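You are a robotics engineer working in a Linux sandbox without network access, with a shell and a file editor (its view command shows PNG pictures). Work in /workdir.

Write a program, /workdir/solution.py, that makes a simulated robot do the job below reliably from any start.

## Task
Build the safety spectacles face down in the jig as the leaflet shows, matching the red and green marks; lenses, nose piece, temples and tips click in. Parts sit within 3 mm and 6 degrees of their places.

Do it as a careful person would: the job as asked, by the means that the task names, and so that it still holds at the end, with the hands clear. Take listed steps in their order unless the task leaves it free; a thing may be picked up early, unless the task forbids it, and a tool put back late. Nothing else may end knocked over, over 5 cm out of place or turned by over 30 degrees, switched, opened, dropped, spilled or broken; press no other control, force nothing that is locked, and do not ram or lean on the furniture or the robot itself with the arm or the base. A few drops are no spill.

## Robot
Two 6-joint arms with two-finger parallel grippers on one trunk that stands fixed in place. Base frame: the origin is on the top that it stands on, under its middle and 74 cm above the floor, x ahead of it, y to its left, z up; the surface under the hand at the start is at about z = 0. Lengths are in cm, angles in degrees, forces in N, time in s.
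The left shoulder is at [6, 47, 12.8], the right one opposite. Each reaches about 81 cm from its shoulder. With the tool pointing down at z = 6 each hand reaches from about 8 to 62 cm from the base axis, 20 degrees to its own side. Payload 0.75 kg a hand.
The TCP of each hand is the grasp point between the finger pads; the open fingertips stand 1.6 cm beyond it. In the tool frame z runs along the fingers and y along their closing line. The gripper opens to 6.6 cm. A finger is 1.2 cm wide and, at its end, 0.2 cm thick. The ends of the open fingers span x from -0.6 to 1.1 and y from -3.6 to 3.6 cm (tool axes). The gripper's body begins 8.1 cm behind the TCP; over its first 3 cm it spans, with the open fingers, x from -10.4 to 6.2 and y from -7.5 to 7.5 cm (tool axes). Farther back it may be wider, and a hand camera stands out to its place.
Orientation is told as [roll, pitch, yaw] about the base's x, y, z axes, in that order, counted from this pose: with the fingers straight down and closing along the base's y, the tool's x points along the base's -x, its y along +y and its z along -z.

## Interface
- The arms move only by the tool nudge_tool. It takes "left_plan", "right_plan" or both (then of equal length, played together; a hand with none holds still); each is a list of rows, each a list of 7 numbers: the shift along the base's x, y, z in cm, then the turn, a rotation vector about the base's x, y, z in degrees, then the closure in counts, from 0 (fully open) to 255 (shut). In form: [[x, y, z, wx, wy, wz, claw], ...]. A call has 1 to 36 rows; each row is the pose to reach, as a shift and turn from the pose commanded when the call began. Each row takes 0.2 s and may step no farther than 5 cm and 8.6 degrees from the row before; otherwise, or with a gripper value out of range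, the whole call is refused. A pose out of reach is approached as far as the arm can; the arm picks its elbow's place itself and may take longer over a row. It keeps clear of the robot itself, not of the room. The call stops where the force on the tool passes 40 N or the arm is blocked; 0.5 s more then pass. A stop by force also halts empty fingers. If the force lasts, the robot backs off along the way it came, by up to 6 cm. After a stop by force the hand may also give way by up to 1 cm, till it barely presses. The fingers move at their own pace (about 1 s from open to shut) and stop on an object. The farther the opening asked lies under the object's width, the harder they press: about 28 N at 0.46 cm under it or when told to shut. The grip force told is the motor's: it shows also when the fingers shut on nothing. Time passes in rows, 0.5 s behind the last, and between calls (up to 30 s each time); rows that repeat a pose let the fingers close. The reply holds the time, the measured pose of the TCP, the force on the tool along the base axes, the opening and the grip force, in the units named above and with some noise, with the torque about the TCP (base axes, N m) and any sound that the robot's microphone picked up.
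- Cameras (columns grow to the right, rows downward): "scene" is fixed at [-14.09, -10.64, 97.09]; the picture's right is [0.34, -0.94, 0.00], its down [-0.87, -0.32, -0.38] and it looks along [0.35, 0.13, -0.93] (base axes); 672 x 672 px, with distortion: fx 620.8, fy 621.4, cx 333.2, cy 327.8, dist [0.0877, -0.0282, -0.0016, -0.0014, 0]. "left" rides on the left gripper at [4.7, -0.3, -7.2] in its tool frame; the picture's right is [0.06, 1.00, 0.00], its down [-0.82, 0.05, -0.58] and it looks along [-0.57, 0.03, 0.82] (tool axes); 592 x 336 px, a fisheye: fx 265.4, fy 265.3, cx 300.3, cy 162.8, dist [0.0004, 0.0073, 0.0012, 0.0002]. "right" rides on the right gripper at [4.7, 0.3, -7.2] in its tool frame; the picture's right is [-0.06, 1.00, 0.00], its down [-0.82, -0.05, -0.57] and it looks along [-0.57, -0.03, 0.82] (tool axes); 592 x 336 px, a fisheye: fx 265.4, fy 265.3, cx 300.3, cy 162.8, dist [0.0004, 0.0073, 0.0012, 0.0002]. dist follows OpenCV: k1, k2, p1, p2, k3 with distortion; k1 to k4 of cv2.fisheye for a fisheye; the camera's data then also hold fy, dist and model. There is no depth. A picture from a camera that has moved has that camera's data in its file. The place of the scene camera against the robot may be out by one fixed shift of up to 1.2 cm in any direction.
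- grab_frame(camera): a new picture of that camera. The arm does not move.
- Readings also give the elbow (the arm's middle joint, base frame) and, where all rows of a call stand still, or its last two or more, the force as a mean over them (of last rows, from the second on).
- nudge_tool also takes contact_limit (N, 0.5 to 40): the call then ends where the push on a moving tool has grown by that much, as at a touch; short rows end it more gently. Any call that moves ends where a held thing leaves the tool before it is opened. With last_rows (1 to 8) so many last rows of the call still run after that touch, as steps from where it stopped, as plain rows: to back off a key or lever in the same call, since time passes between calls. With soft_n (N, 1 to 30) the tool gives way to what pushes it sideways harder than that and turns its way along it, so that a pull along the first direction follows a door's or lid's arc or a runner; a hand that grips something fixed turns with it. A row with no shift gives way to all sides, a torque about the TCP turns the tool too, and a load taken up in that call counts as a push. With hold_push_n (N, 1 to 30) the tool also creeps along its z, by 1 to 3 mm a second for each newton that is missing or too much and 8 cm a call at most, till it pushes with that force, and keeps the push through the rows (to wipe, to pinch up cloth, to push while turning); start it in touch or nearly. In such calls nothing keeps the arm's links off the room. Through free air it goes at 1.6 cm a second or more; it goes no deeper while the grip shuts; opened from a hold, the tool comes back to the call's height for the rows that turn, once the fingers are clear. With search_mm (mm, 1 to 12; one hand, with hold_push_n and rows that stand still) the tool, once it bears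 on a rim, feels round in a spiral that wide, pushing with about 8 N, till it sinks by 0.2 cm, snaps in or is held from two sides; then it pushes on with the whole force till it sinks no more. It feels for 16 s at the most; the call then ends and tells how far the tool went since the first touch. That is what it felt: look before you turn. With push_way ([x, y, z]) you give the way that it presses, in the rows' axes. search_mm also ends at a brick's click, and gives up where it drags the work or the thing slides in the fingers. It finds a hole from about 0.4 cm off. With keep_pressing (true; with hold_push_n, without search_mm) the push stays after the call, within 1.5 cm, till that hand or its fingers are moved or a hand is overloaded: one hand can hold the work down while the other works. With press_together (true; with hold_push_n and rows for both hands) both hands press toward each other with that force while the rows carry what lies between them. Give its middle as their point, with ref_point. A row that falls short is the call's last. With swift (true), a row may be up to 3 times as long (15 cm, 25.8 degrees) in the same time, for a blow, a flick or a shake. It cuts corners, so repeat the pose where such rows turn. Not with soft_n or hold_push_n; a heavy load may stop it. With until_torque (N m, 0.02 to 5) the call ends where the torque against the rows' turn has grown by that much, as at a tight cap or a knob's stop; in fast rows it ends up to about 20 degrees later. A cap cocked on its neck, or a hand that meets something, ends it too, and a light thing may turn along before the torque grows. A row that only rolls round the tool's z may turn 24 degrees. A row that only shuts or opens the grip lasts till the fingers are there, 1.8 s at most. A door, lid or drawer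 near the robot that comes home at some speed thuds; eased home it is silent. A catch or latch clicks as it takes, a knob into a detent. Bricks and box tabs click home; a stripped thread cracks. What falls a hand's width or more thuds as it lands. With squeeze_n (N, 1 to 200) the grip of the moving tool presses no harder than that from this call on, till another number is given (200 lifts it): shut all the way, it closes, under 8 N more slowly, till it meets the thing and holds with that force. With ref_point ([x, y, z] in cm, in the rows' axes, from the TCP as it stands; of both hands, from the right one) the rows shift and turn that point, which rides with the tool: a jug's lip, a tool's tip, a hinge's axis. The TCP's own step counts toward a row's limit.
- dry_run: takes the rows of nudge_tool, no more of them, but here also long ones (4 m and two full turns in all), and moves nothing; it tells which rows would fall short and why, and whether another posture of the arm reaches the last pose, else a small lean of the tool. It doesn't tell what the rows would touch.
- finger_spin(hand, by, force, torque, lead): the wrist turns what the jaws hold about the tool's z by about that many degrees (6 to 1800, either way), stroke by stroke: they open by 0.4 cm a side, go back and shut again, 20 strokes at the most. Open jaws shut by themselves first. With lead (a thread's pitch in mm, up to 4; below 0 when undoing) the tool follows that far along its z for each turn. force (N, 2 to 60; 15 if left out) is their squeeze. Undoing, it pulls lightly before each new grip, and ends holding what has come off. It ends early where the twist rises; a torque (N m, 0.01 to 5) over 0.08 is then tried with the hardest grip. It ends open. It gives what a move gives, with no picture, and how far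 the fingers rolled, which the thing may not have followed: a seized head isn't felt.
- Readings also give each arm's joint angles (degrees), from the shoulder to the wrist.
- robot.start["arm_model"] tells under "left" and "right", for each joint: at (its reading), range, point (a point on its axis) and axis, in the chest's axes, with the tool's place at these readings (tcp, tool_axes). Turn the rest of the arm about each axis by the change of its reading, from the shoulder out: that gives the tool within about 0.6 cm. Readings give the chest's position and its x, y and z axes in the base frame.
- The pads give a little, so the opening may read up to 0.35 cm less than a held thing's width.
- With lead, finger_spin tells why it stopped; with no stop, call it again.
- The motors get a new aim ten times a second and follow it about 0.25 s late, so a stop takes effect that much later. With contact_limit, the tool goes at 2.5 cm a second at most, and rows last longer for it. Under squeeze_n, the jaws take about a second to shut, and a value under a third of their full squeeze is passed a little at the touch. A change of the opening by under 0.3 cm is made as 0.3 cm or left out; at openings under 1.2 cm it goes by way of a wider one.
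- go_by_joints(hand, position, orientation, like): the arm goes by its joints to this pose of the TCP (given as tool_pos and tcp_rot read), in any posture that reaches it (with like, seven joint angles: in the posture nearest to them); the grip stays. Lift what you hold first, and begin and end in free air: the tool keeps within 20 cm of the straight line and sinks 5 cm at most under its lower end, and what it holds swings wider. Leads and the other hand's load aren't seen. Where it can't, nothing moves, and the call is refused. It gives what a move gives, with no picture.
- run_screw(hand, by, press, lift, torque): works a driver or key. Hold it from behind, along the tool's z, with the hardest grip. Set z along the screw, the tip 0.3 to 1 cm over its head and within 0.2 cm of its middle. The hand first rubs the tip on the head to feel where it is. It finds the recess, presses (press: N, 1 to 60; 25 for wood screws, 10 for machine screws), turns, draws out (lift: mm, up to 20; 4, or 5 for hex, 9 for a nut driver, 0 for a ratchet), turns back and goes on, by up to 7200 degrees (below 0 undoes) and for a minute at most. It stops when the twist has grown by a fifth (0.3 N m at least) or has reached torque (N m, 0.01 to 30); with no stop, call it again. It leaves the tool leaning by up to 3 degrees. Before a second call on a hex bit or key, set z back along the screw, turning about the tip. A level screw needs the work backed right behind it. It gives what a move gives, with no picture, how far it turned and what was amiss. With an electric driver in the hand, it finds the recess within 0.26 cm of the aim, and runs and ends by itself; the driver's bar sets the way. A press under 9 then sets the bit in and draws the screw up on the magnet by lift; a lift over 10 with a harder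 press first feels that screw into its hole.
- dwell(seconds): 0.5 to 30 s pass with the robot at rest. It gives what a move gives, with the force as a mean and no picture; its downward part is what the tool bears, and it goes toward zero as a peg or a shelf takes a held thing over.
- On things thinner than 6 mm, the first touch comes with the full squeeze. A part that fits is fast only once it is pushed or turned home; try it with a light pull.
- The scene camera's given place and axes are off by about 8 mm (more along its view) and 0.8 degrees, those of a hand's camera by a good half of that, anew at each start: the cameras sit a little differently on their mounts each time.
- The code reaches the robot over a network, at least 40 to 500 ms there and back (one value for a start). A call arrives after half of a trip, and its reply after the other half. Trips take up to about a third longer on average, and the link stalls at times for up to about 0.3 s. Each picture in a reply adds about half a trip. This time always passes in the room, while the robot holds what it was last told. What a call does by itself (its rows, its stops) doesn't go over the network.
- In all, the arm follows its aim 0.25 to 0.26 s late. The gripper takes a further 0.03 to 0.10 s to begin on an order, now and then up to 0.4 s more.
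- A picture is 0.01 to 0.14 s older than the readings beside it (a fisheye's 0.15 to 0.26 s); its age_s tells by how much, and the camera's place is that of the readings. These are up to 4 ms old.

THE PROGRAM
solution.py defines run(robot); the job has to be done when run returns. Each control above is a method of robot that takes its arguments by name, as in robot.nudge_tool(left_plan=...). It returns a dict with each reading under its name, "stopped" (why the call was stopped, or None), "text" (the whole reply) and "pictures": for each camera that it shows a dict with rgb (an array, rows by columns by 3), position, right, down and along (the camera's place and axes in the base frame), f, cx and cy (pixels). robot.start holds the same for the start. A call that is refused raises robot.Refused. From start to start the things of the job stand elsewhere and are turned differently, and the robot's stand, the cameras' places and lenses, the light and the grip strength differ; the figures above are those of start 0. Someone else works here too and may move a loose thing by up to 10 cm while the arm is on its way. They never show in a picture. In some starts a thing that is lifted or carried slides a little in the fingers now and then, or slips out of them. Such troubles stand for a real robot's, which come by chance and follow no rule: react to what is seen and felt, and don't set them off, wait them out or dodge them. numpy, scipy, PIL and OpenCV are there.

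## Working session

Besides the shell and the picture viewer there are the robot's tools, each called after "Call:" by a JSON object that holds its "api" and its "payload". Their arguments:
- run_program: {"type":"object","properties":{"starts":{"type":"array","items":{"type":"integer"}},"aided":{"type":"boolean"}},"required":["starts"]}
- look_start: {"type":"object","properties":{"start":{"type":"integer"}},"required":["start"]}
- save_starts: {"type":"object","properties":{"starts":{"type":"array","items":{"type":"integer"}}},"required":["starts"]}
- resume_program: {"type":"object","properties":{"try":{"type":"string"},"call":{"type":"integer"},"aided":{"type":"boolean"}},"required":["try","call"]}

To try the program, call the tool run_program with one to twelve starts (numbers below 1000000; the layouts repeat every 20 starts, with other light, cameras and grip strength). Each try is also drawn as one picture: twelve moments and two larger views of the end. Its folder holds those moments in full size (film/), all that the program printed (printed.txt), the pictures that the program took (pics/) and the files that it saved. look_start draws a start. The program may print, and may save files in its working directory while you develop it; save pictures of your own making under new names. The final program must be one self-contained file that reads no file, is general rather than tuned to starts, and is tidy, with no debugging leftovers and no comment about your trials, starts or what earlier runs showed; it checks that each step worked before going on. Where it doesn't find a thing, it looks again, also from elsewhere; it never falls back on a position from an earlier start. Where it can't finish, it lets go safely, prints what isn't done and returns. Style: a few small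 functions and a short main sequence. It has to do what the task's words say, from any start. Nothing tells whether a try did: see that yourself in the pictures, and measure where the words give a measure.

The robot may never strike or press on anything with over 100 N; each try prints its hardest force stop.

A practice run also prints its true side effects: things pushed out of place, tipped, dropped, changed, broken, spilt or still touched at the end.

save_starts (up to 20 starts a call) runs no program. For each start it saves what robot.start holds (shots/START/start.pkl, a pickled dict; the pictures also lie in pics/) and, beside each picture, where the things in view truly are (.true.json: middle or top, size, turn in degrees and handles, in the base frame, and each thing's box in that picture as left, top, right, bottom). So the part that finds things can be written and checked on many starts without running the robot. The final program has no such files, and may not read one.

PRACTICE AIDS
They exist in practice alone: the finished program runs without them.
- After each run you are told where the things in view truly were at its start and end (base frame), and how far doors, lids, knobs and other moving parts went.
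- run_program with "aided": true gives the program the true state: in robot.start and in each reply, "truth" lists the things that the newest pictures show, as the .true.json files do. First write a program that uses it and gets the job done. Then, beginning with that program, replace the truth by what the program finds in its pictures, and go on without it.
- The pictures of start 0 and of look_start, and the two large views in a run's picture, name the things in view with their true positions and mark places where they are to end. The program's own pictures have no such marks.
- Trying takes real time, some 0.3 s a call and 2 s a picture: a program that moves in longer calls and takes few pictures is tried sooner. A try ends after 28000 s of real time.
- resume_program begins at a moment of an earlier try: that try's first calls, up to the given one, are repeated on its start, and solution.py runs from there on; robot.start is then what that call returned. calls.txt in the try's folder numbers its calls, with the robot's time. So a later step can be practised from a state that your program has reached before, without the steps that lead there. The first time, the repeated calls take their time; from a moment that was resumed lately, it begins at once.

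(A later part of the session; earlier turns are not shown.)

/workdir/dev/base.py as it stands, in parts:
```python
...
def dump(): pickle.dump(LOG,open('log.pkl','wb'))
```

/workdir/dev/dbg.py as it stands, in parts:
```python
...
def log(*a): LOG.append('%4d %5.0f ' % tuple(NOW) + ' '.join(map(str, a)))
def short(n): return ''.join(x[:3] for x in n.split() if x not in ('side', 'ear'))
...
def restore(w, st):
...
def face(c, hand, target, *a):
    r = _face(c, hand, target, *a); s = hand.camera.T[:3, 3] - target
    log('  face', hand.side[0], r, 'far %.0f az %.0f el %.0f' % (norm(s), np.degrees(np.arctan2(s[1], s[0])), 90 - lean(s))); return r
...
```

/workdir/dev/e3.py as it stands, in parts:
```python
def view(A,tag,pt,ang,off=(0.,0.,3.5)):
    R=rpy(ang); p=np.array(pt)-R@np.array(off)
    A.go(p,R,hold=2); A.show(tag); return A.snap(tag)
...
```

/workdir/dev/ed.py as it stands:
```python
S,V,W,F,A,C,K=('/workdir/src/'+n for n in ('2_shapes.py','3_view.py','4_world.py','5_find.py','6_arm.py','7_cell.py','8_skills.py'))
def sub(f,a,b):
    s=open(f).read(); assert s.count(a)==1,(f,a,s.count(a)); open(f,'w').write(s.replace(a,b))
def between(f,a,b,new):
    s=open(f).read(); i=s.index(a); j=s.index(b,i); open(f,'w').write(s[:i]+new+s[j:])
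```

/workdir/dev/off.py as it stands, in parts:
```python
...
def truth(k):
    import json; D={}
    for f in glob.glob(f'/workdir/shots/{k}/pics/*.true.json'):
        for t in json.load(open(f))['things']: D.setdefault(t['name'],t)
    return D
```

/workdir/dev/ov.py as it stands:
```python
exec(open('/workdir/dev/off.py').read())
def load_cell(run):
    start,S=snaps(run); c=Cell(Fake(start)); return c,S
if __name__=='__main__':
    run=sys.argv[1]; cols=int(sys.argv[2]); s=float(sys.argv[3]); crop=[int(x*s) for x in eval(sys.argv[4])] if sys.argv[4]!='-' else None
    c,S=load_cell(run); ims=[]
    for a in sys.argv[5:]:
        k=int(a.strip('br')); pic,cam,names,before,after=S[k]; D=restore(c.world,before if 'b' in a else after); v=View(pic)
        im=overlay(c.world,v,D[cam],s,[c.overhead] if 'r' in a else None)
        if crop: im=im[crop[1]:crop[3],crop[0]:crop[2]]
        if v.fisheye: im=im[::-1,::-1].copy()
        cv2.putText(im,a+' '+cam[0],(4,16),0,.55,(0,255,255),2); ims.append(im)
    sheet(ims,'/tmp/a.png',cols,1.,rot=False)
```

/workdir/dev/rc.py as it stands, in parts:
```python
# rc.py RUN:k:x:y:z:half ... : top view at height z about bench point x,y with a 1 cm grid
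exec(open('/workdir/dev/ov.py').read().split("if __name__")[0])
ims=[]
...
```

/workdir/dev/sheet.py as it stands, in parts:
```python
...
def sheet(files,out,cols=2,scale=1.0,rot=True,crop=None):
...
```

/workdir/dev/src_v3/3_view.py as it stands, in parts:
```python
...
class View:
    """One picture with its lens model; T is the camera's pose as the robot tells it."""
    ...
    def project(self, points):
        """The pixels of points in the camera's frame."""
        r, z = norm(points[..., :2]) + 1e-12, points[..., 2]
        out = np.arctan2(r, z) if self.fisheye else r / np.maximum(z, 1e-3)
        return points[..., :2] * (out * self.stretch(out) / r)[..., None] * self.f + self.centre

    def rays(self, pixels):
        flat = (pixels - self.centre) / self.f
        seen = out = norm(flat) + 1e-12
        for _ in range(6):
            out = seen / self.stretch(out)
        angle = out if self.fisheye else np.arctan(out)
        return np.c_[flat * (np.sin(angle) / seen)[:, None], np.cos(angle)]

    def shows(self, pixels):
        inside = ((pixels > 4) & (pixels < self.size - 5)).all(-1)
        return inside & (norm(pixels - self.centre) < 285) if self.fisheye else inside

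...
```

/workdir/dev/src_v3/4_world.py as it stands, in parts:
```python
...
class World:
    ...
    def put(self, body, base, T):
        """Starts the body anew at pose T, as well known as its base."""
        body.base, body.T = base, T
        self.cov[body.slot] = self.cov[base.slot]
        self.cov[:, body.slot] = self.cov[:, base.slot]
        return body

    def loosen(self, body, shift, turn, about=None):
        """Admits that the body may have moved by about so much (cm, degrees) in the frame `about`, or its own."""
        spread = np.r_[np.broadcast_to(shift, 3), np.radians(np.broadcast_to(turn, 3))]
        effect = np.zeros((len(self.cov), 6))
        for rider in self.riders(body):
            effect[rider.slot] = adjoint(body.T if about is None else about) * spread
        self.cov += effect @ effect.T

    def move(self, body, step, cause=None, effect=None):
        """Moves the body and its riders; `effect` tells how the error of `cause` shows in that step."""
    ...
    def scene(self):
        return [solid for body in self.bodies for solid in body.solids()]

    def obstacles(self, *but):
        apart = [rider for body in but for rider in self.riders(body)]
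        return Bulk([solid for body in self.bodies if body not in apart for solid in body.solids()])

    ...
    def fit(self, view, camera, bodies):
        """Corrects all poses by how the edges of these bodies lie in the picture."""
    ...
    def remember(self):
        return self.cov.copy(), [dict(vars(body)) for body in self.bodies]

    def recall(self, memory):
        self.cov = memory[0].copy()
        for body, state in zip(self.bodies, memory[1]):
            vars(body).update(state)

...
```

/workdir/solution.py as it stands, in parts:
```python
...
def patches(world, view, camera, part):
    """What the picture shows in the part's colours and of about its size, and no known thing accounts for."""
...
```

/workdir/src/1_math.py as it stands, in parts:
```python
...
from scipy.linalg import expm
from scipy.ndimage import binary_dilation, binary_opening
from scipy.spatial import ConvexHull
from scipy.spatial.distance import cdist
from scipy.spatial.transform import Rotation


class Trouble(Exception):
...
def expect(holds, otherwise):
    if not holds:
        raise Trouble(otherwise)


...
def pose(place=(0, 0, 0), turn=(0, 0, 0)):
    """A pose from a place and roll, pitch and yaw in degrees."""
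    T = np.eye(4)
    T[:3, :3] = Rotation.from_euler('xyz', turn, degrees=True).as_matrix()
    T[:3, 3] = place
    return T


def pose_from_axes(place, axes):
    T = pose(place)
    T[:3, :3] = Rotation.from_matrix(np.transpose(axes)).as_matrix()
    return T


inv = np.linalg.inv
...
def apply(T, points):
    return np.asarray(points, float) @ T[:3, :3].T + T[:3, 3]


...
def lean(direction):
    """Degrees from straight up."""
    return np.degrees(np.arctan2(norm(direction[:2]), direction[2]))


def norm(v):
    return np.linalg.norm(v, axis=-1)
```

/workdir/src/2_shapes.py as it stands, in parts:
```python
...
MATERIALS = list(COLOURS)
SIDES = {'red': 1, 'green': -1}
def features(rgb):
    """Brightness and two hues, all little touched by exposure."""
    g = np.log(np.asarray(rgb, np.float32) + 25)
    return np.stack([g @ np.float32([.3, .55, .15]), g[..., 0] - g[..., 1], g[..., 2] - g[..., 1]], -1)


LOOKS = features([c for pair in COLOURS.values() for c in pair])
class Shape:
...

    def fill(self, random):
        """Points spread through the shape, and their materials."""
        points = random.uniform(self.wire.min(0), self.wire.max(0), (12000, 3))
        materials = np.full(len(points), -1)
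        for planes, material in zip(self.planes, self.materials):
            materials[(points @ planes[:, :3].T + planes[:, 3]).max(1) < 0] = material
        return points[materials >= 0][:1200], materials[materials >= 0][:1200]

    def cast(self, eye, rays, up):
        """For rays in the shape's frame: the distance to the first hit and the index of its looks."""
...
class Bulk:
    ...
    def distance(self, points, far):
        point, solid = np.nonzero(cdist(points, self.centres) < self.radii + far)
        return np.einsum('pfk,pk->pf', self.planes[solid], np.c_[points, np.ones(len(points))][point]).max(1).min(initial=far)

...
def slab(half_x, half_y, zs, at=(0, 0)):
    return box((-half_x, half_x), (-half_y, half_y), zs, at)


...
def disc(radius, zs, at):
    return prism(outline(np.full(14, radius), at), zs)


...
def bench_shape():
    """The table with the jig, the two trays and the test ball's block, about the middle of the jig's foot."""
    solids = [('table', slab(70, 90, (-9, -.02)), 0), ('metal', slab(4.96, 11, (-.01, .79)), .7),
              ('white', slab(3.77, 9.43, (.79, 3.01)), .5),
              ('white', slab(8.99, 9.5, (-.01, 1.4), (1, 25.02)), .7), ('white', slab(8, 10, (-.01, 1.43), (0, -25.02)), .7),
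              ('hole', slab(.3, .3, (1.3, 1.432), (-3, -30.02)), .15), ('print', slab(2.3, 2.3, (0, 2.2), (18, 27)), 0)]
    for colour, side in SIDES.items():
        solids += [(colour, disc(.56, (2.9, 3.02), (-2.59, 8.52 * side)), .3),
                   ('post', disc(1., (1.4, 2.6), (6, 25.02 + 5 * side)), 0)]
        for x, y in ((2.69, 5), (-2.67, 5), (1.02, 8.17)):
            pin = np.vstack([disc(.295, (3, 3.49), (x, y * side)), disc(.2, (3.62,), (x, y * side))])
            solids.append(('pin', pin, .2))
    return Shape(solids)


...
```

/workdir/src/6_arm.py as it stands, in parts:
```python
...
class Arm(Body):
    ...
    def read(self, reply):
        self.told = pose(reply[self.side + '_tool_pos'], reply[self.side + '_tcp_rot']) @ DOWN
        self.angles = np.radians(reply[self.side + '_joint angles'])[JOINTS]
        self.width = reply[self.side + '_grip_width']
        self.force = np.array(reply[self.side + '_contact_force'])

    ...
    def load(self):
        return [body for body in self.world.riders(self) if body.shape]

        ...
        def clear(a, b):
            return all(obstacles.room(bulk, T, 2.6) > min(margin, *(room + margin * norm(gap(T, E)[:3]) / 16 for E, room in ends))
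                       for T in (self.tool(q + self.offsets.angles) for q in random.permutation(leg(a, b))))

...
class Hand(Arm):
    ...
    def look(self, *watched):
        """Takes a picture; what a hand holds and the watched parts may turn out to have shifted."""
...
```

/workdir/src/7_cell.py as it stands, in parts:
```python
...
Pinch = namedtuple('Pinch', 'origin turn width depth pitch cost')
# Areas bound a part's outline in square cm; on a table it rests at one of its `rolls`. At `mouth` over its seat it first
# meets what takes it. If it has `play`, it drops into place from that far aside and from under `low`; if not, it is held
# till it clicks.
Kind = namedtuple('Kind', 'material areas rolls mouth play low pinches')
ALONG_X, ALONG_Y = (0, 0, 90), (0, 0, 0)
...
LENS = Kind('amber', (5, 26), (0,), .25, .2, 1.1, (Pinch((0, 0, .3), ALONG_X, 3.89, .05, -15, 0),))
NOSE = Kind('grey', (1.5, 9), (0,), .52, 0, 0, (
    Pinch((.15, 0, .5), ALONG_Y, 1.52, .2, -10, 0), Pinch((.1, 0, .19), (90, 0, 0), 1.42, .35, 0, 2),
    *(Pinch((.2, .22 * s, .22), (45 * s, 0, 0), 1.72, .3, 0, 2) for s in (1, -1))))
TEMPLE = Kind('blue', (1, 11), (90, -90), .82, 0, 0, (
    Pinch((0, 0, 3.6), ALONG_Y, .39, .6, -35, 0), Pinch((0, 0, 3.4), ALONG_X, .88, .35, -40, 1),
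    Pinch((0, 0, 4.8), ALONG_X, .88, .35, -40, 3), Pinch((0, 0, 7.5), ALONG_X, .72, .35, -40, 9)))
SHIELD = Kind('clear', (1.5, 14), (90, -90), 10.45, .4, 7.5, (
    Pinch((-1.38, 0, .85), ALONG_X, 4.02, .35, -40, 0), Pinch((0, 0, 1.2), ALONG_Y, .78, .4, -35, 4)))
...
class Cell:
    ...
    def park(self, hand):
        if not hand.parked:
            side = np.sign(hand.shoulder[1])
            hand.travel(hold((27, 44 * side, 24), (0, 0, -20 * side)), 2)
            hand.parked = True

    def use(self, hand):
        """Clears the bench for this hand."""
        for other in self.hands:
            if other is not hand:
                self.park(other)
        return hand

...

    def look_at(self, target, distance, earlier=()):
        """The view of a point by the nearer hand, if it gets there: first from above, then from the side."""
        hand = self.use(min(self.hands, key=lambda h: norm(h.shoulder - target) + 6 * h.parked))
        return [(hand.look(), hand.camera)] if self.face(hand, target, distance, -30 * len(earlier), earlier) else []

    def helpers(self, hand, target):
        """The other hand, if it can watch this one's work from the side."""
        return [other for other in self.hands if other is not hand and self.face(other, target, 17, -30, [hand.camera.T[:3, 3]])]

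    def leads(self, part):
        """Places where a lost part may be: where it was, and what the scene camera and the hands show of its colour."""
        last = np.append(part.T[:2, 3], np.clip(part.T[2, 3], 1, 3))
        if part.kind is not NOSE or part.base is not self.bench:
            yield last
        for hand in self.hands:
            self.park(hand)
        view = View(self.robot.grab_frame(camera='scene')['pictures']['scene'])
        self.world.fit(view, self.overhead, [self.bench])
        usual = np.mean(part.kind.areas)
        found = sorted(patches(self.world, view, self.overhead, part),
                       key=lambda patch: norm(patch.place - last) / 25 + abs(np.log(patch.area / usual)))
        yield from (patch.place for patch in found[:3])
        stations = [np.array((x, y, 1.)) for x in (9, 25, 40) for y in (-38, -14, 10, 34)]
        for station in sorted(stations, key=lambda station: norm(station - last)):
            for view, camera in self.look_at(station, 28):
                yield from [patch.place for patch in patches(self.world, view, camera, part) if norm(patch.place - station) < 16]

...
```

View /tmp/a.png

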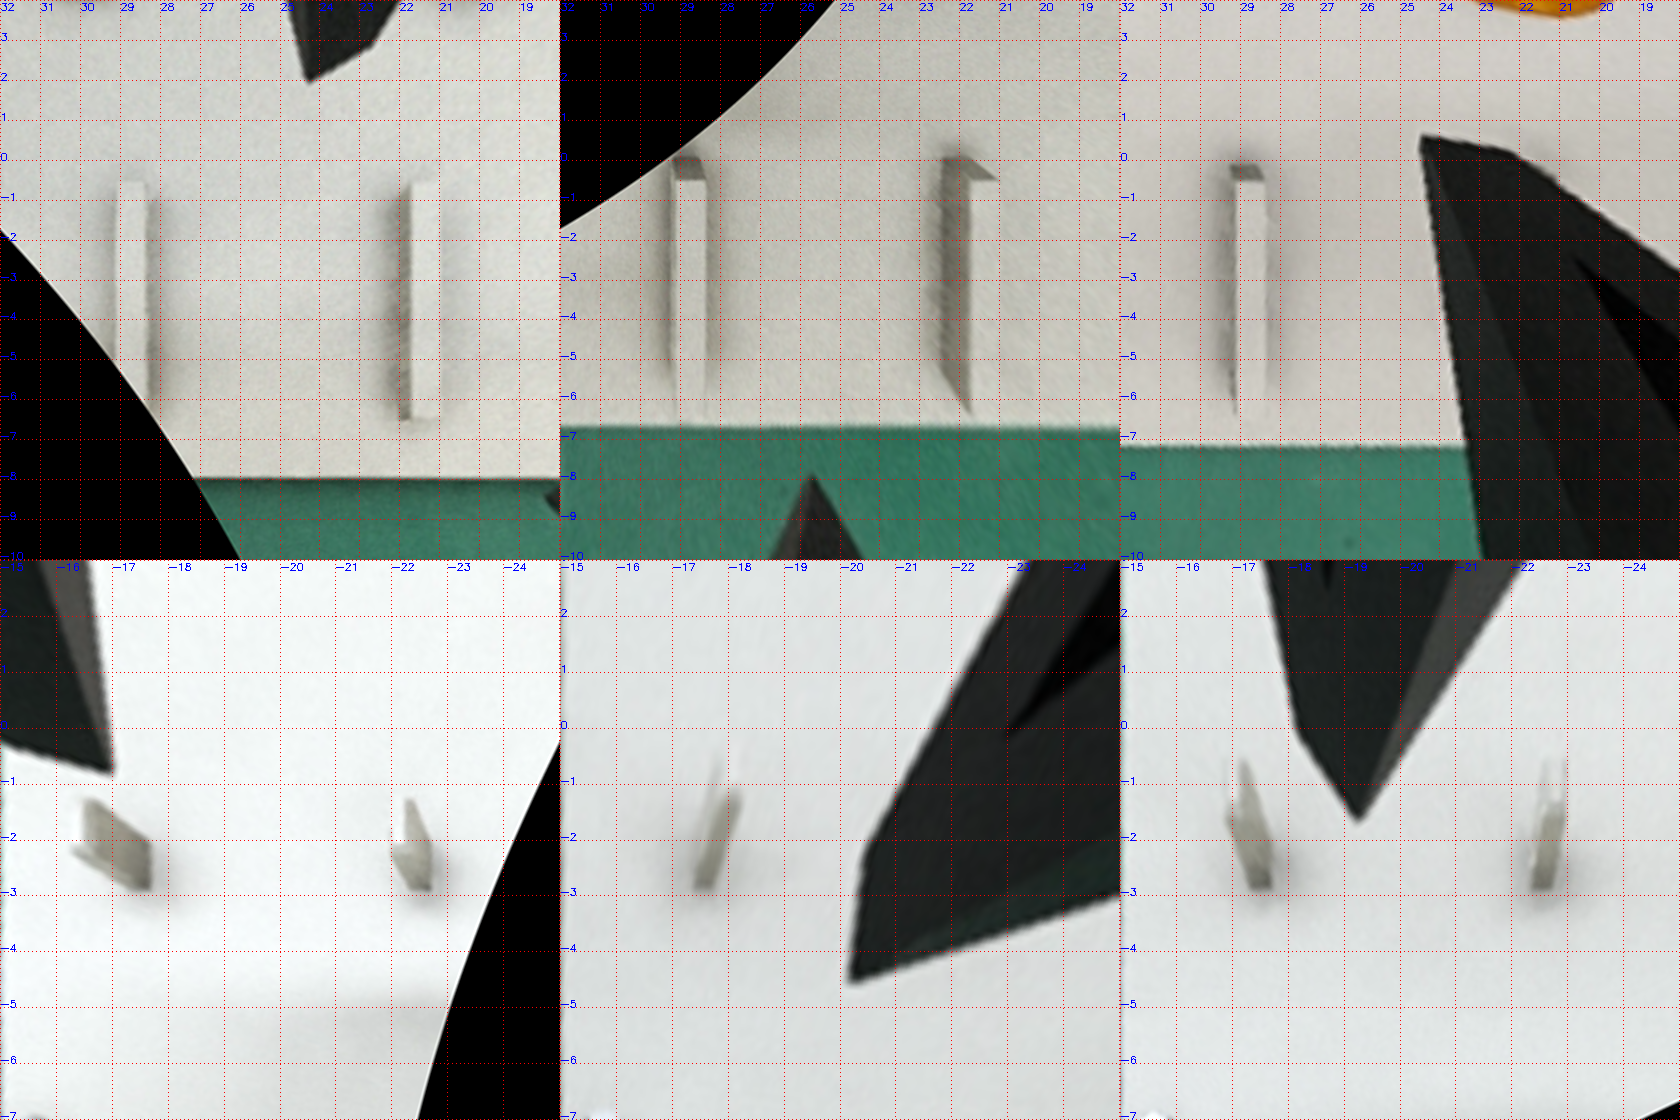

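```bash
cd /workdir; cp -r src dev/src_v4; python - <<'E'
exec(open('/workdir/dev/ed.py').read())
sub(S,"""                   ('post', disc(1., (1.4, 2.6), (6, 25.02 + 5 * side)), 0)]
""","""                   ('post', disc(1., (1.4, 2.6), (6, 25.02 + 5 * side)), 0),
                   ('white', slab(3, .4, (1.4, 2.39), (-3.5, 25.02 + 3.7 * side)), 0),
                   ('white', slab(.4, .17, (1.4, 2.9), (-2.5, -20.02 + 2.5 * side)), 0),
                   ('white', slab(.25, .14, (1.4, 2.6), (5.03, -30.02 + 2.5 * side)), 0)]
""")
E
cat > src/5_find.py <<'E'


# ---------------------------------------------------------------- loose parts

RANGES = {  # of the features, once a picture is balanced on the table's mat
    'blue': ((0, -1, .22), (6, .1, 2)), 'amber': ((4.3, .05, -3), (6, 1, -.45)), 'orange': ((4.2, .2, -2), (6, 1, -.3)),
    'grey': ((0, -.26, -.25), (5.15, .12, .22)), 'clear': ((5, -.38, -.15), (5.5, .1, .15)),
    'red': ((4.3, .3, -.4), (6, 2, .4)), 'green': ((4.4, -2, -1), (6, -.2, .1))}
ALIKE = {'blue': ['blue'], 'amber': ['amber', 'orange'], 'orange': ['amber', 'orange', 'red'],
         'grey': ['grey', 'finger', 'post', 'pin', 'hole'], 'clear': ['clear', 'metal', 'post', 'pin']}


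def balanced(view, label):
    """The picture's features with the table's mat brought to its usual looks."""
    looks = features(view.rgb)
    mat = looks[(label == 0) & (looks[..., 1] < -.3)]
    return looks + LOOKS[0] - (np.median(mat, 0) if len(mat) else LOOKS[0])


class Sighting:
    """What a picture says about a lost part: 1 where it shows the part's colour and no known thing accounts for that."""

    def __init__(self, world, view, camera, part):
        self.view, self.eye, material = view, camera.T, part.kind.material
        pixels = np.indices(view.size // 2).T * 2 + .5
        depth, label = (a.reshape(pixels.shape[:2]).repeat(2, 0).repeat(2, 1)
                        for a in view.cast(world.scene(), camera.T, pixels.reshape(-1, 2)))
        alike = np.isin(label // 2, [MATERIALS.index(m) for m in ALIKE[material] + ['print']]) | (depth > 150)
        alike = binary_dilation(alike | (label % 2 == 1) & (material in ('grey', 'clear')), iterations=2)
        looks = balanced(view, label)
        shown = {name: cv2.inRange(looks, *limits) > 0 for name, limits in RANGES.items()}
        own, inside, self.places = binary_opening(shown[material] & ~alike, np.ones((2, 2))), np.zeros_like(alike), []
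        count, blobs = cv2.connectedComponents(np.uint8(binary_dilation(own, iterations=7 if part.kind is TEMPLE else 2)))
        for blob in (np.argwhere(own & (blobs == k))[:, ::-1] for k in range(1, count)):
            far = np.median(depth[blob[:, 1], blob[:, 0]]) - .7
            place, size = apply(self.eye, far * view.rays(blob.mean(0)[None])[0]), len(blob) * (far / view.f[0]) ** 2 / part.kind.area
            if .1 < size < 4 and (abs(place - (26, 0, 0)) < (32, 56, 6)).all():
                self.places.append((place, size))
                if part.kind in (LENS, TEMPLE):
                    inside |= cv2.fillConvexPoly(np.zeros(own.shape, np.uint8), cv2.convexHull(blob), 1) > 0
        marks = {colour: shown[colour] & binary_erosion(inside) for colour in SIDES}
        foreign = marks['green' if part.colour == 'red' else 'red'] & (part.kind is LENS)
        evidence = np.select([own, foreign, inside, shown[material]], [1, -15, .5, 0], -1)
        self.evidence, self.marked, self.depth = (
            cv2.resize(np.float32(m), view.size // 2, interpolation=cv2.INTER_AREA)
            for m in (evidence, marks.get(part.colour, inside) - .25, depth.clip(0, 200)))

    def cells(self, points):
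        """The cells that points fall in; negative for those behind or in a known thing, 0 outside the picture."""
        points = apply(inv(self.eye), points)
        pixels = self.view.project(points)
        cells = (pixels / 2 + .25).astype(int) @ [1, self.depth.shape[1]] * self.view.shows(pixels)
        return np.where(self.depth.ravel()[cells] > norm(points) - .2, cells, -cells)

    def support(self, points, evidence):
        """For each set of points: the evidence in the cells that they cover, and how many those are."""
        cells = np.sort(self.cells(points))
        fresh = (np.diff(cells, prepend=0) != 0) & (cells != 0)
        return (np.where(cells > 0, evidence.ravel()[cells], -.2) * fresh).sum(-1), fresh.sum(-1)


def recognise(part, sightings, place, random):
    """The pose near that place in which the part's outline is best borne out, and how well in the poorest picture."""
    points, materials = part.model.fill(random)
    middle, marks = points.mean(0), np.isin(materials, [MATERIALS.index(m) for m in SIDES])

    def rate(turns, places, offsets):
        moved, total, shares = (points - middle) @ turns.as_matrix().transpose(0, 2, 1) + places[:, None], 0, []
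        for sighting, offset in zip(sightings, offsets.transpose(1, 0, 2)):
            support, count = sighting.support(moved + offset[:, None], sighting.evidence)
            facing = (turns.apply((0, 0, 1)) @ (sighting.eye[:3, 3] - place) > 0) | (part.kind is not LENS)
            total += support + 3 * facing * sighting.support(moved[:, marks] + offset[:, None], sighting.marked)[0]
            total -= count * norm(offset) ** 2 / 2
            shares.append(support / (count + 1))
        return total, np.min(shares, 0)

    seeds = place * (1, 1, 0) + random.uniform((-1, -1, 0), (1, 1, 1.6), (200000, 3)) * (part.radius + 2)
    likely = sum(np.where(cells > 0, cv2.GaussianBlur(s.evidence, (0, 0), 1.5).ravel()[cells], -.5)
                 for s in sightings for cells in [s.cells(seeds)])
    places = random.choice(seeds[np.argsort(-likely)[:300]], (3000, 2)).mean(1)
    turns, offsets = Rotation.random(3000, random), np.zeros((3000, len(sightings), 3))
    best = np.argsort(-rate(turns, places, offsets)[0])[:80]
    for spread in .75 ** np.arange(9):
        parents, fresh = np.repeat(best, 14), np.arange(len(best) * 14)[:, None] % 14 > 0
        turns = Rotation.from_rotvec(random.normal(0, .2 * spread, (len(fresh), 3)) * fresh) * turns[parents]
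        places = places[parents] + random.normal(0, (.12 + .05 * part.radius) * spread, (len(fresh), 3)) * fresh
        offsets = offsets[parents] + random.normal(0, .04, offsets[parents].shape) * fresh[:, None]
        scores, shares = rate(turns, places, offsets)
        best = scores.reshape(-1, 14).argmax(1) + np.arange(0, len(fresh), 14)
        best = best[np.argsort(-scores[best])[:int(.75 * len(best))]]
    return pose_from_axes(places[best[0]] + offsets[best[0], -1], turns[best[0]].as_matrix().T) @ pose(-middle), shares[best[0]]
E
python - <<'E'
exec(open('/workdir/dev/ed.py').read())
sub('/workdir/src/1_math.py',"import binary_dilation, binary_opening","import binary_dilation, binary_erosion, binary_opening")
sub(C,"'material areas rolls","'material area rolls")
sub(C,"Areas bound a part's outline in square cm;","A part's outline usually has about that `area`;")
for a,b in (("(6, 45)","18"),("(5, 26)","15"),("(1.5, 9)","4"),("(1, 11)","5"),("(1.5, 14)","8"),("(1, 8)","4")): sub(C,a,b)
E
cat > dev/fset.py <<'E'
# gathers the examine events of earlier runs: part, lead, views, truth
import glob,re,pickle,numpy as np
out=[]
for d in sorted(glob.glob('/workdir/runs/029_*')+glob.glob('/workdir/runs/03*_*')):
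    try: H=pickle.load(open(d+'/truth.pkl','rb'))
    except Exception: print('no truth',d); continue
    looks=[]; prev=None
    for l in open(d+'/log.txt'):
        w=l.split()
        if len(w)<3: continue
        if w[2]=='MARK': looks=[]
        if w[2]=='face': far=int(w[6])
        if w[2]=='look' and prev=='face' and far<27: looks.append(int(w[3]))
        if w[2]=='examine':
            place=np.array(re.findall(r'\[([^\]]*)\]',l)[-1].split(),float); n=int(w[0]); name=w[4]
            key={'fra':'frame','len':'lens','pie':'nose','tem':'temple','shi':'shield','tip':'tip'}[name[-3:]]
            seen=[t for m,T in H if n-8<=m<=n for t in T if key in t['name'] and (key not in('lens','temple') or t['name'][:3]==name[:3])]
            t=min(seen,key=lambda t:np.linalg.norm(np.array(t['centre'][:2])-place[:2])) if seen else None
            if len(looks)>1: out.append(dict(run=d.split('/')[-1],name=name,place=place,looks=looks[-3:],old=w[3]=='True',truth=t))
            looks=[]
        prev=w[2]
pickle.dump(out,open('/workdir/dev/fset.pkl','wb'))
import collections; print(len(out),collections.Counter((o['name'][-3:],o['old']) for o in out))
E
python dev/fset.py
```

```text
Traceback (most recent call last):
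  File "/workdir/dev/fset.py", line 15, in <module>
    place=np.array(re.findall(r'\[([^\]]*)\]',l)[-1].split(),float); n=int(w[0]); name=w[4]
                   ~~~~~~~~~~~~~~~~~~~~~~~~~~~~~^^^^
IndexError: list index out of range
```

```bash
cd /workdir; sed -i "s/if w\[2\]=='examine':/if w[2]=='examine' and w[3]!='TROUBLE':/" dev/fset.py; python dev/fset.py
python - <<'E'
exec(open('/workdir/dev/ed.py').read())
s=open(C).read(); i=s.index("    def look_at(self")
old_helpers=s[s.index("    def helpers(self"):s.index("    def leads(self")]
s=s[:i]+old_helpers+'''    def sighting(self, part, target, distance, earlier=()):
        """What the nearer hand sees of a part at a point, first from above, then from the side; None if it cannot look."""
        hand = self.use(min(self.hands, key=lambda h: norm(h.shoulder - target) + 6 * h.parked))
        if self.face(hand, target, distance, -30 * bool(earlier), [sighting.eye[:3, 3] for sighting in earlier]):
            return Sighting(self.world, hand.look(), hand.camera, part)

    def leads(self, part):
        """Places where a lost part may be: where it was, and what the scene camera and the hands show of its colour."""
        last = np.append(part.T[:2, 3], np.clip(part.T[2, 3], 1, 3))
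        if part.kind is not NOSE or part.base is not self.bench:
            yield last
        for hand in self.hands:
            self.park(hand)
        view = View(self.robot.grab_frame(camera='scene')['pictures']['scene'])
        self.world.fit(view, self.overhead, [self.bench])
        yield from Sighting(self.world, view, self.overhead, part).places(last, 100)[:3]
        stations = [np.array((x, y, 1.)) for x in (9, 25, 40) for y in (-38, -14, 10, 34)]
        for station in sorted(stations, key=lambda station: norm(station - last)):
            if sighting := self.sighting(part, station, 28):
                yield from sighting.places(station, 16)[:2]

    def examine(self, part, place):
        """Looks at a place from up to four sides; if the part is made out there, it is known from then on."""
        sightings = []
        while len(sightings) < 4 and (sighting := self.sighting(part, place, 11 + 2.2 * part.radius, sightings)):
            sightings.append(sighting)
            near = sighting.places(place, 6 + part.radius)
            if len(sightings) == 1:
                if not near:
                    break
                place = near[0]
            elif self.make_out(part, sightings, place):
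                return True
        return False

    def make_out(self, part, sightings, place):
        """Whether the part's outline fits all the sightings, and its edges the last one."""
        world, last = self.world, sightings[-1]
        T, agreement = recognise(part, sightings, place, world.random)
        if agreement > .3:
            before = world.remember()
            world.move(part, T @ inv(part.T))
            world.put(part, self.bench, T).shape = part.model
            world.loosen(part, (.1, .1, .3), 4, pose_from_axes(place, last.eye[:3, :3].T))
            world.fit(last.view, last.camera, [part])
            sunk = -world.obstacles(part).distance(apply(part.T, part.model.wire), 0)
            world.move(part, pose((0, 0, sunk)))
            if not part.seen() or sunk > .6:
                world.recall(before)
        return bool(part.shape)

    def find(self, part):
        expect(any(self.examine(part, place) for place in self.leads(part)), 'it is nowhere to be seen')
'''
open(C,'w').write(s)
sub(F,"self.view, self.eye, material = view, camera.T, part.kind.material","self.view, self.camera, self.eye, material = view, camera, camera.T, part.kind.material")
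sub(F,"own, inside, self.places =","own, inside, self.patches =")
sub(F,"self.places.append((place, size))","self.patches.append((place, abs(np.log(size))))")
sub(F,'''    def cells(self, points):''','''    def places(self, near, within):
        """Where patches of the part's colour lie, those of a likely size and near that place first."""
        ranked = sorted(self.patches, key=lambda patch: patch[1] + 3 * norm(patch[0] - near) / within)
        return [place for place, _ in ranked if norm(place - near) < within]

    def cells(self, points):''')
E
cat > dev/f5.py <<'E'
# offline test of the finder on recorded views: f5.py [kinds|indices] 
exec(open('/workdir/dev/ov.py').read().split("if __name__")[0])
import time
SET=pickle.load(open('/workdir/dev/fset.pkl','rb')); cache={}
class Frozen: pass
def one(i):
    o=SET[i]
    if o['run'] not in cache: cache.clear(); cache[o['run']]=load_cell(o['run'])
    c,S=cache[o['run']]; part=[p for p in c.parts if short(p.name)==o['name']][0]; ss=[]; place=o['place']; c.world.random=np.random.default_rng(i+SEED)
    for k in o['looks']:
        pic,cam,names,before,after=S[k]; D=restore(c.world,after); part.shape=None
        ss.append(Sighting(c.world,View(pic),D[cam],part))
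        if len(ss)==1:
            near=ss[0].places(place,6+part.radius)
            if near: place=near[0]
    res={}
    def rec(*a): res['r']=_rec(*a); return res['r']
    global recognise; recognise=rec
    t=time.time(); ok=c.make_out(part,ss,place); t=time.time()-t
    T=part.T if ok else res['r'][0]; tr=o['truth']; mid=apply(T,(part.model.wire.min(0)+part.model.wire.max(0))/2)
    err=mid-tr['centre'] if tr else np.full(3,99.); dt=lean(T[:3,2])-(tr['tilt'] if tr else 0)
    yaw=np.degrees(np.arctan2(T[1,0],T[0,0]))-90; dy=(yaw-(tr['yaw'] if tr else 0)+180)%360-180
    if part.kind is TEMPLE: dy=0
    there=tr and norm(np.array(tr['centre'][:2])-place[:2])<part.radius+2
    good=norm(err)<.9 and abs(dt)<15 and (abs(dy)<20 or 45<tr['tilt']<135)
    verdict='ok' if ok and good else 'WRONG' if ok else 'MISS' if there else 'none'
    return dict(i=i,verdict=verdict,text='%3d %s %s %s old %d near %d share %.2f match %.2f err %s tilt %s%+.0f dyaw %.0f %.1fs'%(i,o['run'],o['name'],verdict,o['old'],bool(near),res['r'][1],part.match or 0,err.round(1),tr and tr['tilt'],dt,dy,t)),ss,T,part,c
_rec=recognise; SEED=int(os.environ.get('SEED',0))
def job(i): return one(i)[0]
def pictures(ids):
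    ims=[]
    for i in ids:
        r,ss,T,part,c=one(i); print(r['text'])
        for s in ss[-2:]:
            px=s.view.project(apply(inv(s.eye)@T,part.model.wire)); m=np.clip(px.mean(0),(75,75),s.view.size-75).astype(int)
            im=cv2.resize(np.ascontiguousarray(s.view.pic['rgb'][...,::-1]),None,fx=2,fy=2,interpolation=cv2.INTER_CUBIC)
            ev=cv2.cvtColor(cv2.resize(np.uint8((s.evidence.clip(-1.3,1)+1.3)*110),None,fx=4,fy=4,interpolation=cv2.INTER_NEAREST),8)
            for p in px: cv2.circle(ev,(int(p[0]*2+1),int(p[1]*2+1)),1,(0,0,255),-1)
            for x in (im,ev): ims.append(x[2*m[1]-150:2*m[1]+150,2*m[0]-150:2*m[0]+150][::-1,::-1].copy())
            cv2.putText(ims[-2],str(i),(4,16),0,.55,(0,255,255),2)
    sheet(ims,'/tmp/a.png',8 if len(ids)>4 else 4,.75 if len(ids)>4 else 1.,rot=False)
if __name__=='__main__':
    if sys.argv[1].isdigit(): pictures(list(map(int,sys.argv[1:])))
    else:
        from multiprocessing import Pool; import collections
        ids=[i for i,o in enumerate(SET) if sys.argv[1]=='all' or o['name'][-3:] in sys.argv[1:]]
        R=Pool(2).map(job,ids,chunksize=4)
        open('/tmp/f5.txt','w').write('\n'.join(r['text'] for r in R))
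        for r in R:
            if r['verdict'] in('WRONG','MISS'): print(r['text'])
        print(sorted(collections.Counter((SET[r['i']]['name'][-3:],r['verdict']) for r in R).items()))
E
export OMP_NUM_THREADS=1 OPENBLAS_NUM_THREADS=1; time timeout 500 python dev/f5.py 0 1 2
```

```text
236 Counter({('len', True): 51, ('shi', False): 51, ('tip', True): 32, ('tem', False): 32, ('pie', True): 29, ('pie', False): 11, ('len', False): 10, ('shi', True): 10, ('tem', True): 8, ('tip', False): 2})
  0 029_start0 redlen ok old 1 near 1 share 0.86 match 1.00 err [-0.4  0.2 -0.2] tilt 0+2 dyaw 1 3.9s
  1 029_start0 grelen MISS old 1 near 1 share 0.71 match 0.00 err [-0.3  0.2  0. ] tilt 0+157 dyaw 179 4.0s
  2 029_start11 redlen ok old 1 near 1 share 0.87 match 0.96 err [ 0.1 -0.3 -0.1] tilt 0+6 dyaw -4 4.2s
real	0m16.325s
user	0m13.428s
sys	0m2.721s
```

View /tmp/a.png

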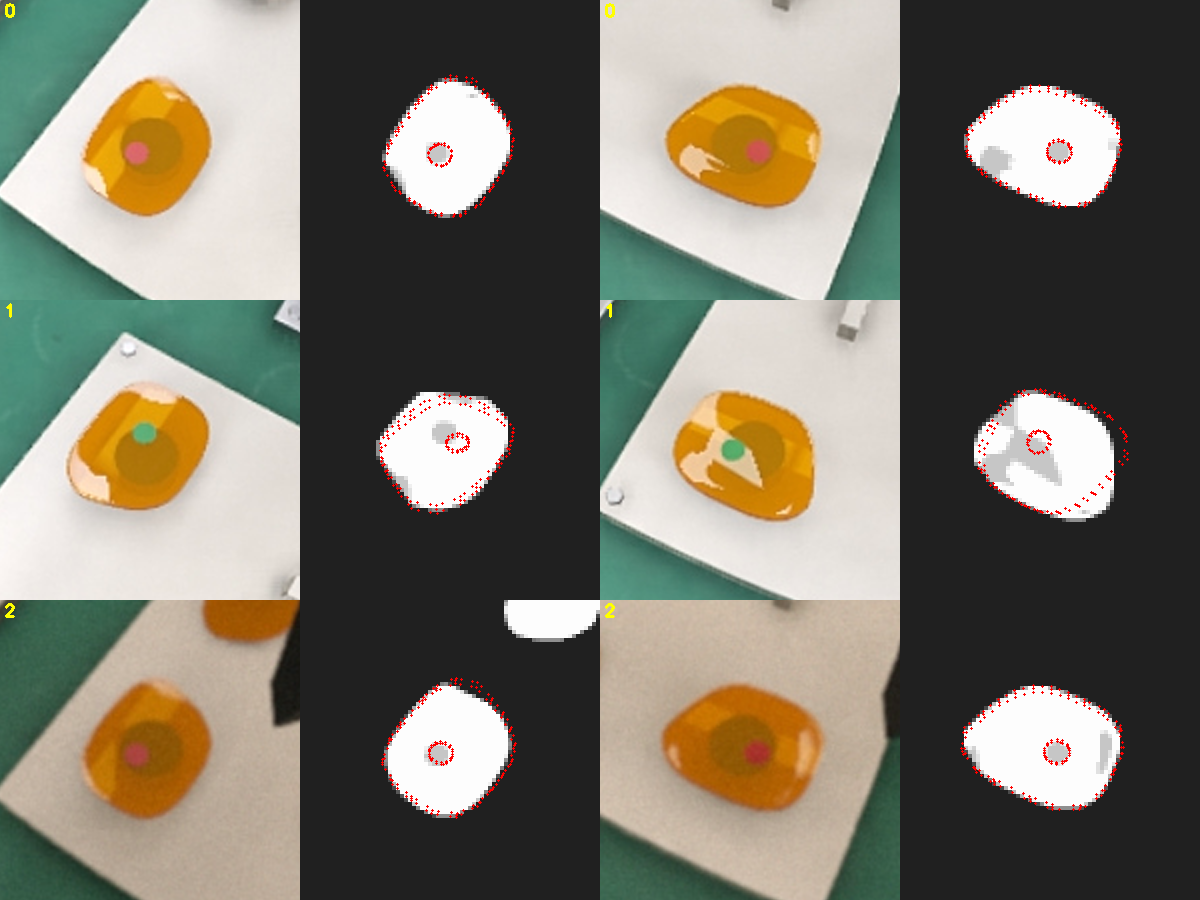

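```bash
cd /workdir; python - <<'E'
exec(open('/workdir/dev/ed.py').read())
s=open(F).read()
s=s[:s.index("        evidence = np.select(")]+'''        evidence = np.select([own, foreign, inside, shown[material]], [1, -15, .5, 0], -1)
        self.maps = np.dstack([evidence, marks.get(part.colour, inside) - .2, depth.clip(0, 200)]).astype(np.float32)

    def places(self, near, within):
        """Where patches of the part's colour lie, those of a likely size and near that place first."""
        ranked = sorted(self.patches, key=lambda patch: patch[1] + 3 * norm(patch[0] - near) / within)
        return [place for place, _ in ranked if norm(place - near) < within]


class Window:
    """A sighting redrawn as a coarse pinhole picture about a place, for trying outlines on."""

    def __init__(self, sighting, part, place):
        eye, cell = sighting.eye, (part.kind.area / 250) ** .5
        self.line = place - eye[:3, 3]
        self.side, self.f = int((4 * part.radius + 4) / cell), norm(self.line) / cell
        self.from_base = inv(pose_from_axes(eye[:3, 3], Rotation.align_vectors([(0, 0, 1)], [self.line])[0].as_matrix()))
        rays = np.dstack([(np.indices((self.side,) * 2).T + .5 - self.side / 2) / self.f, np.ones((self.side,) * 2)])
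        pixels = sighting.view.project(rays @ (self.from_base @ eye)[:3, :3])
        blurred = cv2.GaussianBlur(sighting.maps, (0, 0), .3 * sighting.view.f[0] / self.f)
        maps = cv2.remap(blurred, np.float32(pixels), None, cv2.INTER_LINEAR) * sighting.view.shows(pixels)[..., None]
        self.evidence, self.marked, self.depth = maps.reshape(-1, 3).T
        self.depth /= norm(rays).ravel()

    def cells(self, poses, points):
        """For each pose the cells that the points fall in; negative for points behind or in a known thing."""
        x, y, z = np.float32(self.from_base[:3] @ poses).swapaxes(0, 1) @ np.float32([*points.T, np.ones(len(points))])
        column, row = (np.int32(a * np.float32(self.f) / z + self.side / 2).clip(1, self.side - 1) for a in (x, y))
        cells = row * self.side + column
        return np.where(self.depth[cells] > z - .2, cells, -cells)

    def support(self, poses, points, evidence):
        """For each pose: the evidence in the cells that the points cover, and how many those are."""
        cells = np.sort(self.cells(poses, points))
        fresh = np.diff(cells, prepend=0) != 0
        return (np.where(cells > 0, evidence[cells], np.float32(-.2)) * fresh).sum(1), fresh.sum(1)


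def recognise(part, sightings, place, random):
    """The pose near that place in which the part's outline is best borne out, and how well in the poorest picture.

    Many poses are drawn where the pictures agree on the part's colour, and the best are improved by ever smaller steps.
    A step holds a turn, a shift, and a small shift of its own for each picture.
    """
    points, materials = part.model.fill()
    middle, marks = points.mean(0), np.isin(materials, [MATERIALS.index(m) for m in SIDES])
    points, windows = points - middle, [Window(sighting, part, place) for sighting in sightings]

    def rate(turns, shifts):
        poses, total, shares = np.tile(np.eye(4), (len(turns), 1, 1)), 0, []
        poses[:, :3, :3] = turns.as_matrix()
        for window, own in zip(windows, shifts[:, 1:].swapaxes(0, 1)):
            poses[:, :3, 3] = shifts[:, 0] + own
            support, count = window.support(poses, points, window.evidence)
            facing = (poses[:, :3, 2] @ window.line < 0) | (part.kind is not LENS)
            total += support + 4 * facing * window.support(poses, points[marks], window.marked)[0] - count * norm(own) ** 2
            shares.append(support / count)
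        return total, np.min(shares, 0)

    seeds = place * (1, 1, 0) + random.uniform((-1, -1, 0), (1, 1, 1.6), (300000, 3)) * (part.radius + 2)
    likely = sum(np.where(cells > 0, w.evidence[cells], -.5) for w in windows for cells in w.cells(np.eye(4)[None], seeds))
    turns, shifts = Rotation.random(6000, random), np.zeros((6000, len(windows) + 1, 3))
    shifts[:, 0] = random.choice(seeds[np.argsort(-likely)[:200]], (6000, 3)).mean(1)
    best = np.argsort(-rate(turns, shifts)[0])[:120]
    scale = np.vstack([1 / np.sqrt(points.var(0).sum() - points.var(0) + .3), [(.6,) * 3] + [(.15,) * 3] * len(windows)])
    for size in .35 * .87 ** np.arange(15):
        turns, shifts, each = turns[best], shifts[best], np.repeat(np.arange(len(best)), 16)
        steps = random.normal(0, size * scale, (len(each), *scale.shape))
        scores = rate(turns[each] * Rotation.from_rotvec(steps[:, 0]), shifts[each] + steps[:, 1:])[0]
        steps = steps[np.argsort(-scores.reshape(-1, 16))[:, :4] + np.arange(0, len(each), 16)[:, None]].mean(1)
        turns, shifts = turns * Rotation.from_rotvec(steps[:, 0]), shifts + steps[:, 1:]
        scores, shares = rate(turns, shifts)
        best = np.argsort(-scores)[:int(.85 * len(best))]
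    return pose_from_axes(shifts[best[0], [0, -1]].sum(0), turns[best[0]].as_matrix().T) @ pose(-middle), shares[best[0]]
'''
open(F,'w').write(s)
between(S,"    def fill(self, random):","        materials = np.full",'''    def fill(self):
        """Points spread evenly through the shape, and their materials."""
        points = self.wire.min(0) + np.ptp(self.wire, axis=0) * Halton(3, scramble=False).random(12000)
''')
sub(S,"[:1200], materials[materials >= 0][:1200]","[:700], materials[materials >= 0][:700]")
sub('/workdir/src/1_math.py',"import Rotation\n","import Rotation\nfrom scipy.stats.qmc import Halton\n")
sub('/workdir/dev/f5.py',"cv2.resize(np.uint8((s.evidence.clip(-1.3,1)+1.3)*110),None,fx=4,fy=4","cv2.resize(np.uint8((s.maps[...,0].clip(-1.3,1)+1.3)*110),None,fx=2,fy=2")
E
export OMP_NUM_THREADS=1 OPENBLAS_NUM_THREADS=1; python -c "import scipy,numpy;print(scipy.__version__,numpy.__version__)"; time timeout 500 python dev/f5.py 0 1 2;  time timeout 560 python dev/f5.py all
```

```text
1.16.1 2.3.5
  0 029_start0 redlen ok old 1 near 1 share 0.86 match 1.00 err [-0.4  0.2 -0.2] tilt 0+2 dyaw -0 0.6s
  1 029_start0 grelen ok old 1 near 1 share 0.75 match 0.92 err [-0.3  0.3 -0.1] tilt 0+3 dyaw 0 0.6s
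  2 029_start11 redlen ok old 1 near 1 share 0.80 match 0.98 err [ 0.1 -0.3 -0.2] tilt 0+5 dyaw -2 0.6s
  4 029_start11 nospie WRONG old 1 near 1 share 0.86 match 0.75 err [-0.6 -0.3  0.3] tilt 14+151 dyaw -2 0.6s
 16 030_start0 redshi MISS old 0 near 1 share 0.26 match 0.42 err [ 2.9  1.  -2.1] tilt 3+31 dyaw 62 0.8s
 26 030_start1 grelen MISS old 0 near 1 share 0.08 match 0.00 err [ 0.1  0.2 -0.2] tilt 22+1 dyaw -5 0.6s
 31 030_start10 nospie WRONG old 1 near 1 share 0.83 match 0.59 err [-0.7 -0.5  0.3] tilt 14+151 dyaw -0 0.6s
 50 030_start4 grelen MISS old 0 near 1 share 0.26 match 0.00 err [ 0.2 -0.2 -0.3] tilt 17+1 dyaw 2 0.5s
 54 030_start7 redlen MISS old 0 near 1 share 0.28 match 0.00 err [0.4 0.9 0.4] tilt 0+62 dyaw 148 0.6s
 57 030_start9 redlen WRONG old 1 near 1 share 0.86 match 0.99 err [ 0.9 -0.3  0.1] tilt 29+2 dyaw -5 0.6s
 58 030_start9 grelen WRONG old 1 near 1 share 0.63 match 0.57 err [ 0.8 -0.3 -0.1] tilt 0+11 dyaw 2 0.6s
 59 030_start9 nospie WRONG old 1 near 1 share 0.78 match 0.90 err [ 1.1 -0.1  0.2] tilt 14-0 dyaw 1 0.6s
 61 031_start21 grelen MISS old 0 near 1 share 0.47 match 0.00 err [1.6 4.  2.2] tilt 23+13 dyaw 168 0.7s
 62 031_start21 grelen MISS old 0 near 1 share 0.72 match 0.00 err [1.5 3.5 1.2] tilt 23+95 dyaw -17 0.7s
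 72 031_start22 redshi MISS old 1 near 1 share 0.50 match 0.31 err [ 0.7 -0.   0.1] tilt 0+98 dyaw 103 0.6s
 79 031_start22 redtip WRONG old 1 near 1 share 0.86 match 0.93 err [ 0.1  0.1 -0. ] tilt 50+32 dyaw 153 0.6s
 88 031_start23 nospie WRONG old 1 near 1 share 0.46 match 0.53 err [-0.2 -0.2  0.2] tilt 38+101 dyaw -4 0.6s
 98 031_start24 redlen MISS old 0 near 1 share 0.76 match 0.35 err [ 0.2 -0.2  0.5] tilt 0+38 dyaw -5 0.6s
105 031_start24 gretem WRONG old 0 near 1 share 0.53 match 0.73 err [ 0.9 -0.  -0. ] tilt 107+1 dyaw 0 0.6s
107 031_start24 gretem WRONG old 0 near 1 share 0.49 match 0.64 err [ 1. -0. -0.] tilt 107+1 dyaw 0 0.7s
109 031_start24 gretem MISS old 0 near 1 share 0.54 match 0.85 err [-0. -0.  0.] tilt 107-35 dyaw 0 0.7s
114 031_start24 gretem MISS old 0 near 1 share 0.53 match 0.85 err [-0.2 -0.6 -0.6] tilt 107-28 dyaw 0 0.9s
115 031_start24 gretem MISS old 0 near 1 share 0.53 match 0.85 err [ 0.2 -0.2 -0.1] tilt 107-34 dyaw 0 0.7s
116 031_start24 redtip MISS old 1 near 1 share 0.27 match 0.64 err [-0.1 -0.6 -0.1] tilt 92-0 dyaw 139 0.6s
117 031_start24 redtip MISS old 1 near 1 share 0.26 match 0.70 err [-0.5 -1.2  0.1] tilt 92+14 dyaw 177 0.6s
118 031_start24 redtip MISS old 0 near 1 share 0.36 match 0.74 err [-0.2 -0.2  0. ] tilt 92-2 dyaw 180 0.6s
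119 031_start24 redtip MISS old 1 near 1 share 0.36 match 0.42 err [-0.2 -0.2  0.2] tilt 92+13 dyaw -173 0.6s
120 031_start24 redtip MISS old 1 near 1 share 0.41 match 0.60 err [-0.2 -0.2  0.1] tilt 92+3 dyaw 180 0.7s
124 031_start25 greshi MISS old 0 near 1 share 0.22 match 0.88 err [-1.1 -1.7 -0.4] tilt 0+37 dyaw 171 0.6s
125 031_start25 greshi MISS old 1 near 1 share 0.57 match 0.88 err [ 0.4  0.3 -0.2] tilt 144+23 dyaw 177 0.6s
126 031_start25 greshi MISS old 0 near 1 share -0.53 match 0.96 err [ 1.   0.4 -1.6] tilt 90+14 dyaw -168 0.8s
127 031_start25 greshi MISS old 0 near 1 share -0.33 match 0.96 err [-0.5  0.  -1. ] tilt 90+7 dyaw 147 0.5s
130 031_start25 greshi MISS old 0 near 1 share 0.25 match 0.96 err [-0.1  0.1 -0.8] tilt 90+8 dyaw 142 0.6s
133 031_start25 greshi MISS old 0 near 1 share -0.07 match 0.96 err [ 1.9 -5.6 -1.4] tilt 0+75 dyaw -80 0.7s
134 031_start25 greshi MISS old 0 near 1 share -0.21 match 0.96 err [ 0.5 -5.7 -0.4] tilt 0+113 dyaw 55 0.6s
142 031_start25 greshi MISS old 0 near 1 share -0.21 match 0.44 err [-0.4  0.6 -2.2] tilt 0+32 dyaw 174 0.6s
158 031_start25 gretip WRONG old 1 near 1 share 0.54 match 0.82 err [ -3.   -1.  -11.6] tilt 1+108 dyaw 45 0.7s
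165 031_start26 gretip WRONG old 1 near 1 share 0.83 match 0.73 err [ 0.4 -0.   0.4] tilt 67+39 dyaw -59 0.5s
174 031_start27 redshi MISS old 1 near 1 share 0.20 match 0.75 err [ 0.1 -0.1  0. ] tilt 0+6 dyaw -1 0.9s
175 031_start27 redshi MISS old 0 near 1 share 0.24 match 0.26 err [ 0.3  0.6 -1.8] tilt 30+132 dyaw -6 0.6s
176 031_start27 redshi MISS old 0 near 1 share 0.22 match 0.26 err [ 0.3  0.5 -1.8] tilt 30+133 dyaw -5 0.7s
203 031_start32 redtem MISS old 0 near 1 share -0.10 match 0.89 err [ 0.3 -0.1  0.6] tilt 22+1 dyaw 0 0.6s
207 031_start35 redtem MISS old 0 near 1 share 0.06 match 0.85 err [-0.5 -0.4  0.1] tilt 90+0 dyaw 0 0.9s
211 031_start35 redtem MISS old 0 near 1 share 0.28 match 0.85 err [-0.2 -0.7  0.1] tilt 90+3 dyaw 0 0.7s
212 031_start39 redlen WRONG old 1 near 1 share 0.83 match 0.98 err [-0.4 -0.9  0. ] tilt 0+1 dyaw -1 0.6s
217 031_start39 gretem MISS old 1 near 1 share 0.57 match 0.98 err [-1.9 -0.3  1.2] tilt 90+51 dyaw 0 0.9s
218 031_start39 gretem MISS old 1 near 1 share 0.40 match 0.06 err [-2.4 -0.5  2. ] tilt 90-52 dyaw 0 0.7s
219 031_start39 gretem MISS old 1 near 1 share 0.54 match 0.10 err [-1.9 -0.3  1.4] tilt 90+50 dyaw 0 0.8s
220 031_start39 gretem MISS old 0 near 1 share 0.24 match 0.18 err [-1.  -0.3  0.5] tilt 90-4 dyaw 0 0.6s
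221 031_start39 gretem MISS old 1 near 1 share 0.46 match 0.26 err [-2.1 -0.3  1.3] tilt 90+53 dyaw 0 0.8s
230 031_start40 redtem MISS old 1 near 1 share -0.07 match 0.94 err [-1.  -1.2  1.2] tilt 90+51 dyaw 0 0.6s
231 031_start40 redtem MISS old 1 near 1 share -0.16 match 0.01 err [-0.6 -0.5  0.4] tilt 90+55 dyaw 0 0.6s
232 031_start40 redtem MISS old 0 near 1 share 0.18 match 0.00 err [-0.4 -0.  -0. ] tilt 90+1 dyaw 0 0.7s
233 031_start40 redtem MISS old 1 near 1 share -0.15 match 0.00 err [-0.7 -0.8  0.7] tilt 90+51 dyaw 0 0.6s
234 031_start40 redtem MISS old 0 near 1 share -0.12 match 0.06 err [-1.4 -1.9  0.5] tilt 90-61 dyaw 0 0.6s
235 031_start40 redtem MISS old 1 near 1 share 0.15 match 0.47 err [-1.1 -1.4  1.1] tilt 90+51 dyaw 0 0.6s
[(('len', 'MISS'), 6), (('len', 'WRONG'), 3), (('len', 'ok'), 52), (('pie', 'WRONG'), 4), (('pie', 'none'), 1), (('pie', 'ok'), 35), (('shi', 'MISS'), 13), (('shi', 'none'), 45), (('shi', 'ok'), 3), (('tem', 'MISS'), 17), (('tem', 'WRONG'), 2), (('tem', 'ok'), 21), (('tip', 'MISS'), 5), (('tip', 'WRONG'), 3), (('tip', 'none'), 1), (('tip', 'ok'), 25)]
real	0m6.242s
user	0m5.257s
sys	0m0.770s

real	2m50.286s
user	5m8.544s
sys	0m21.004s
```

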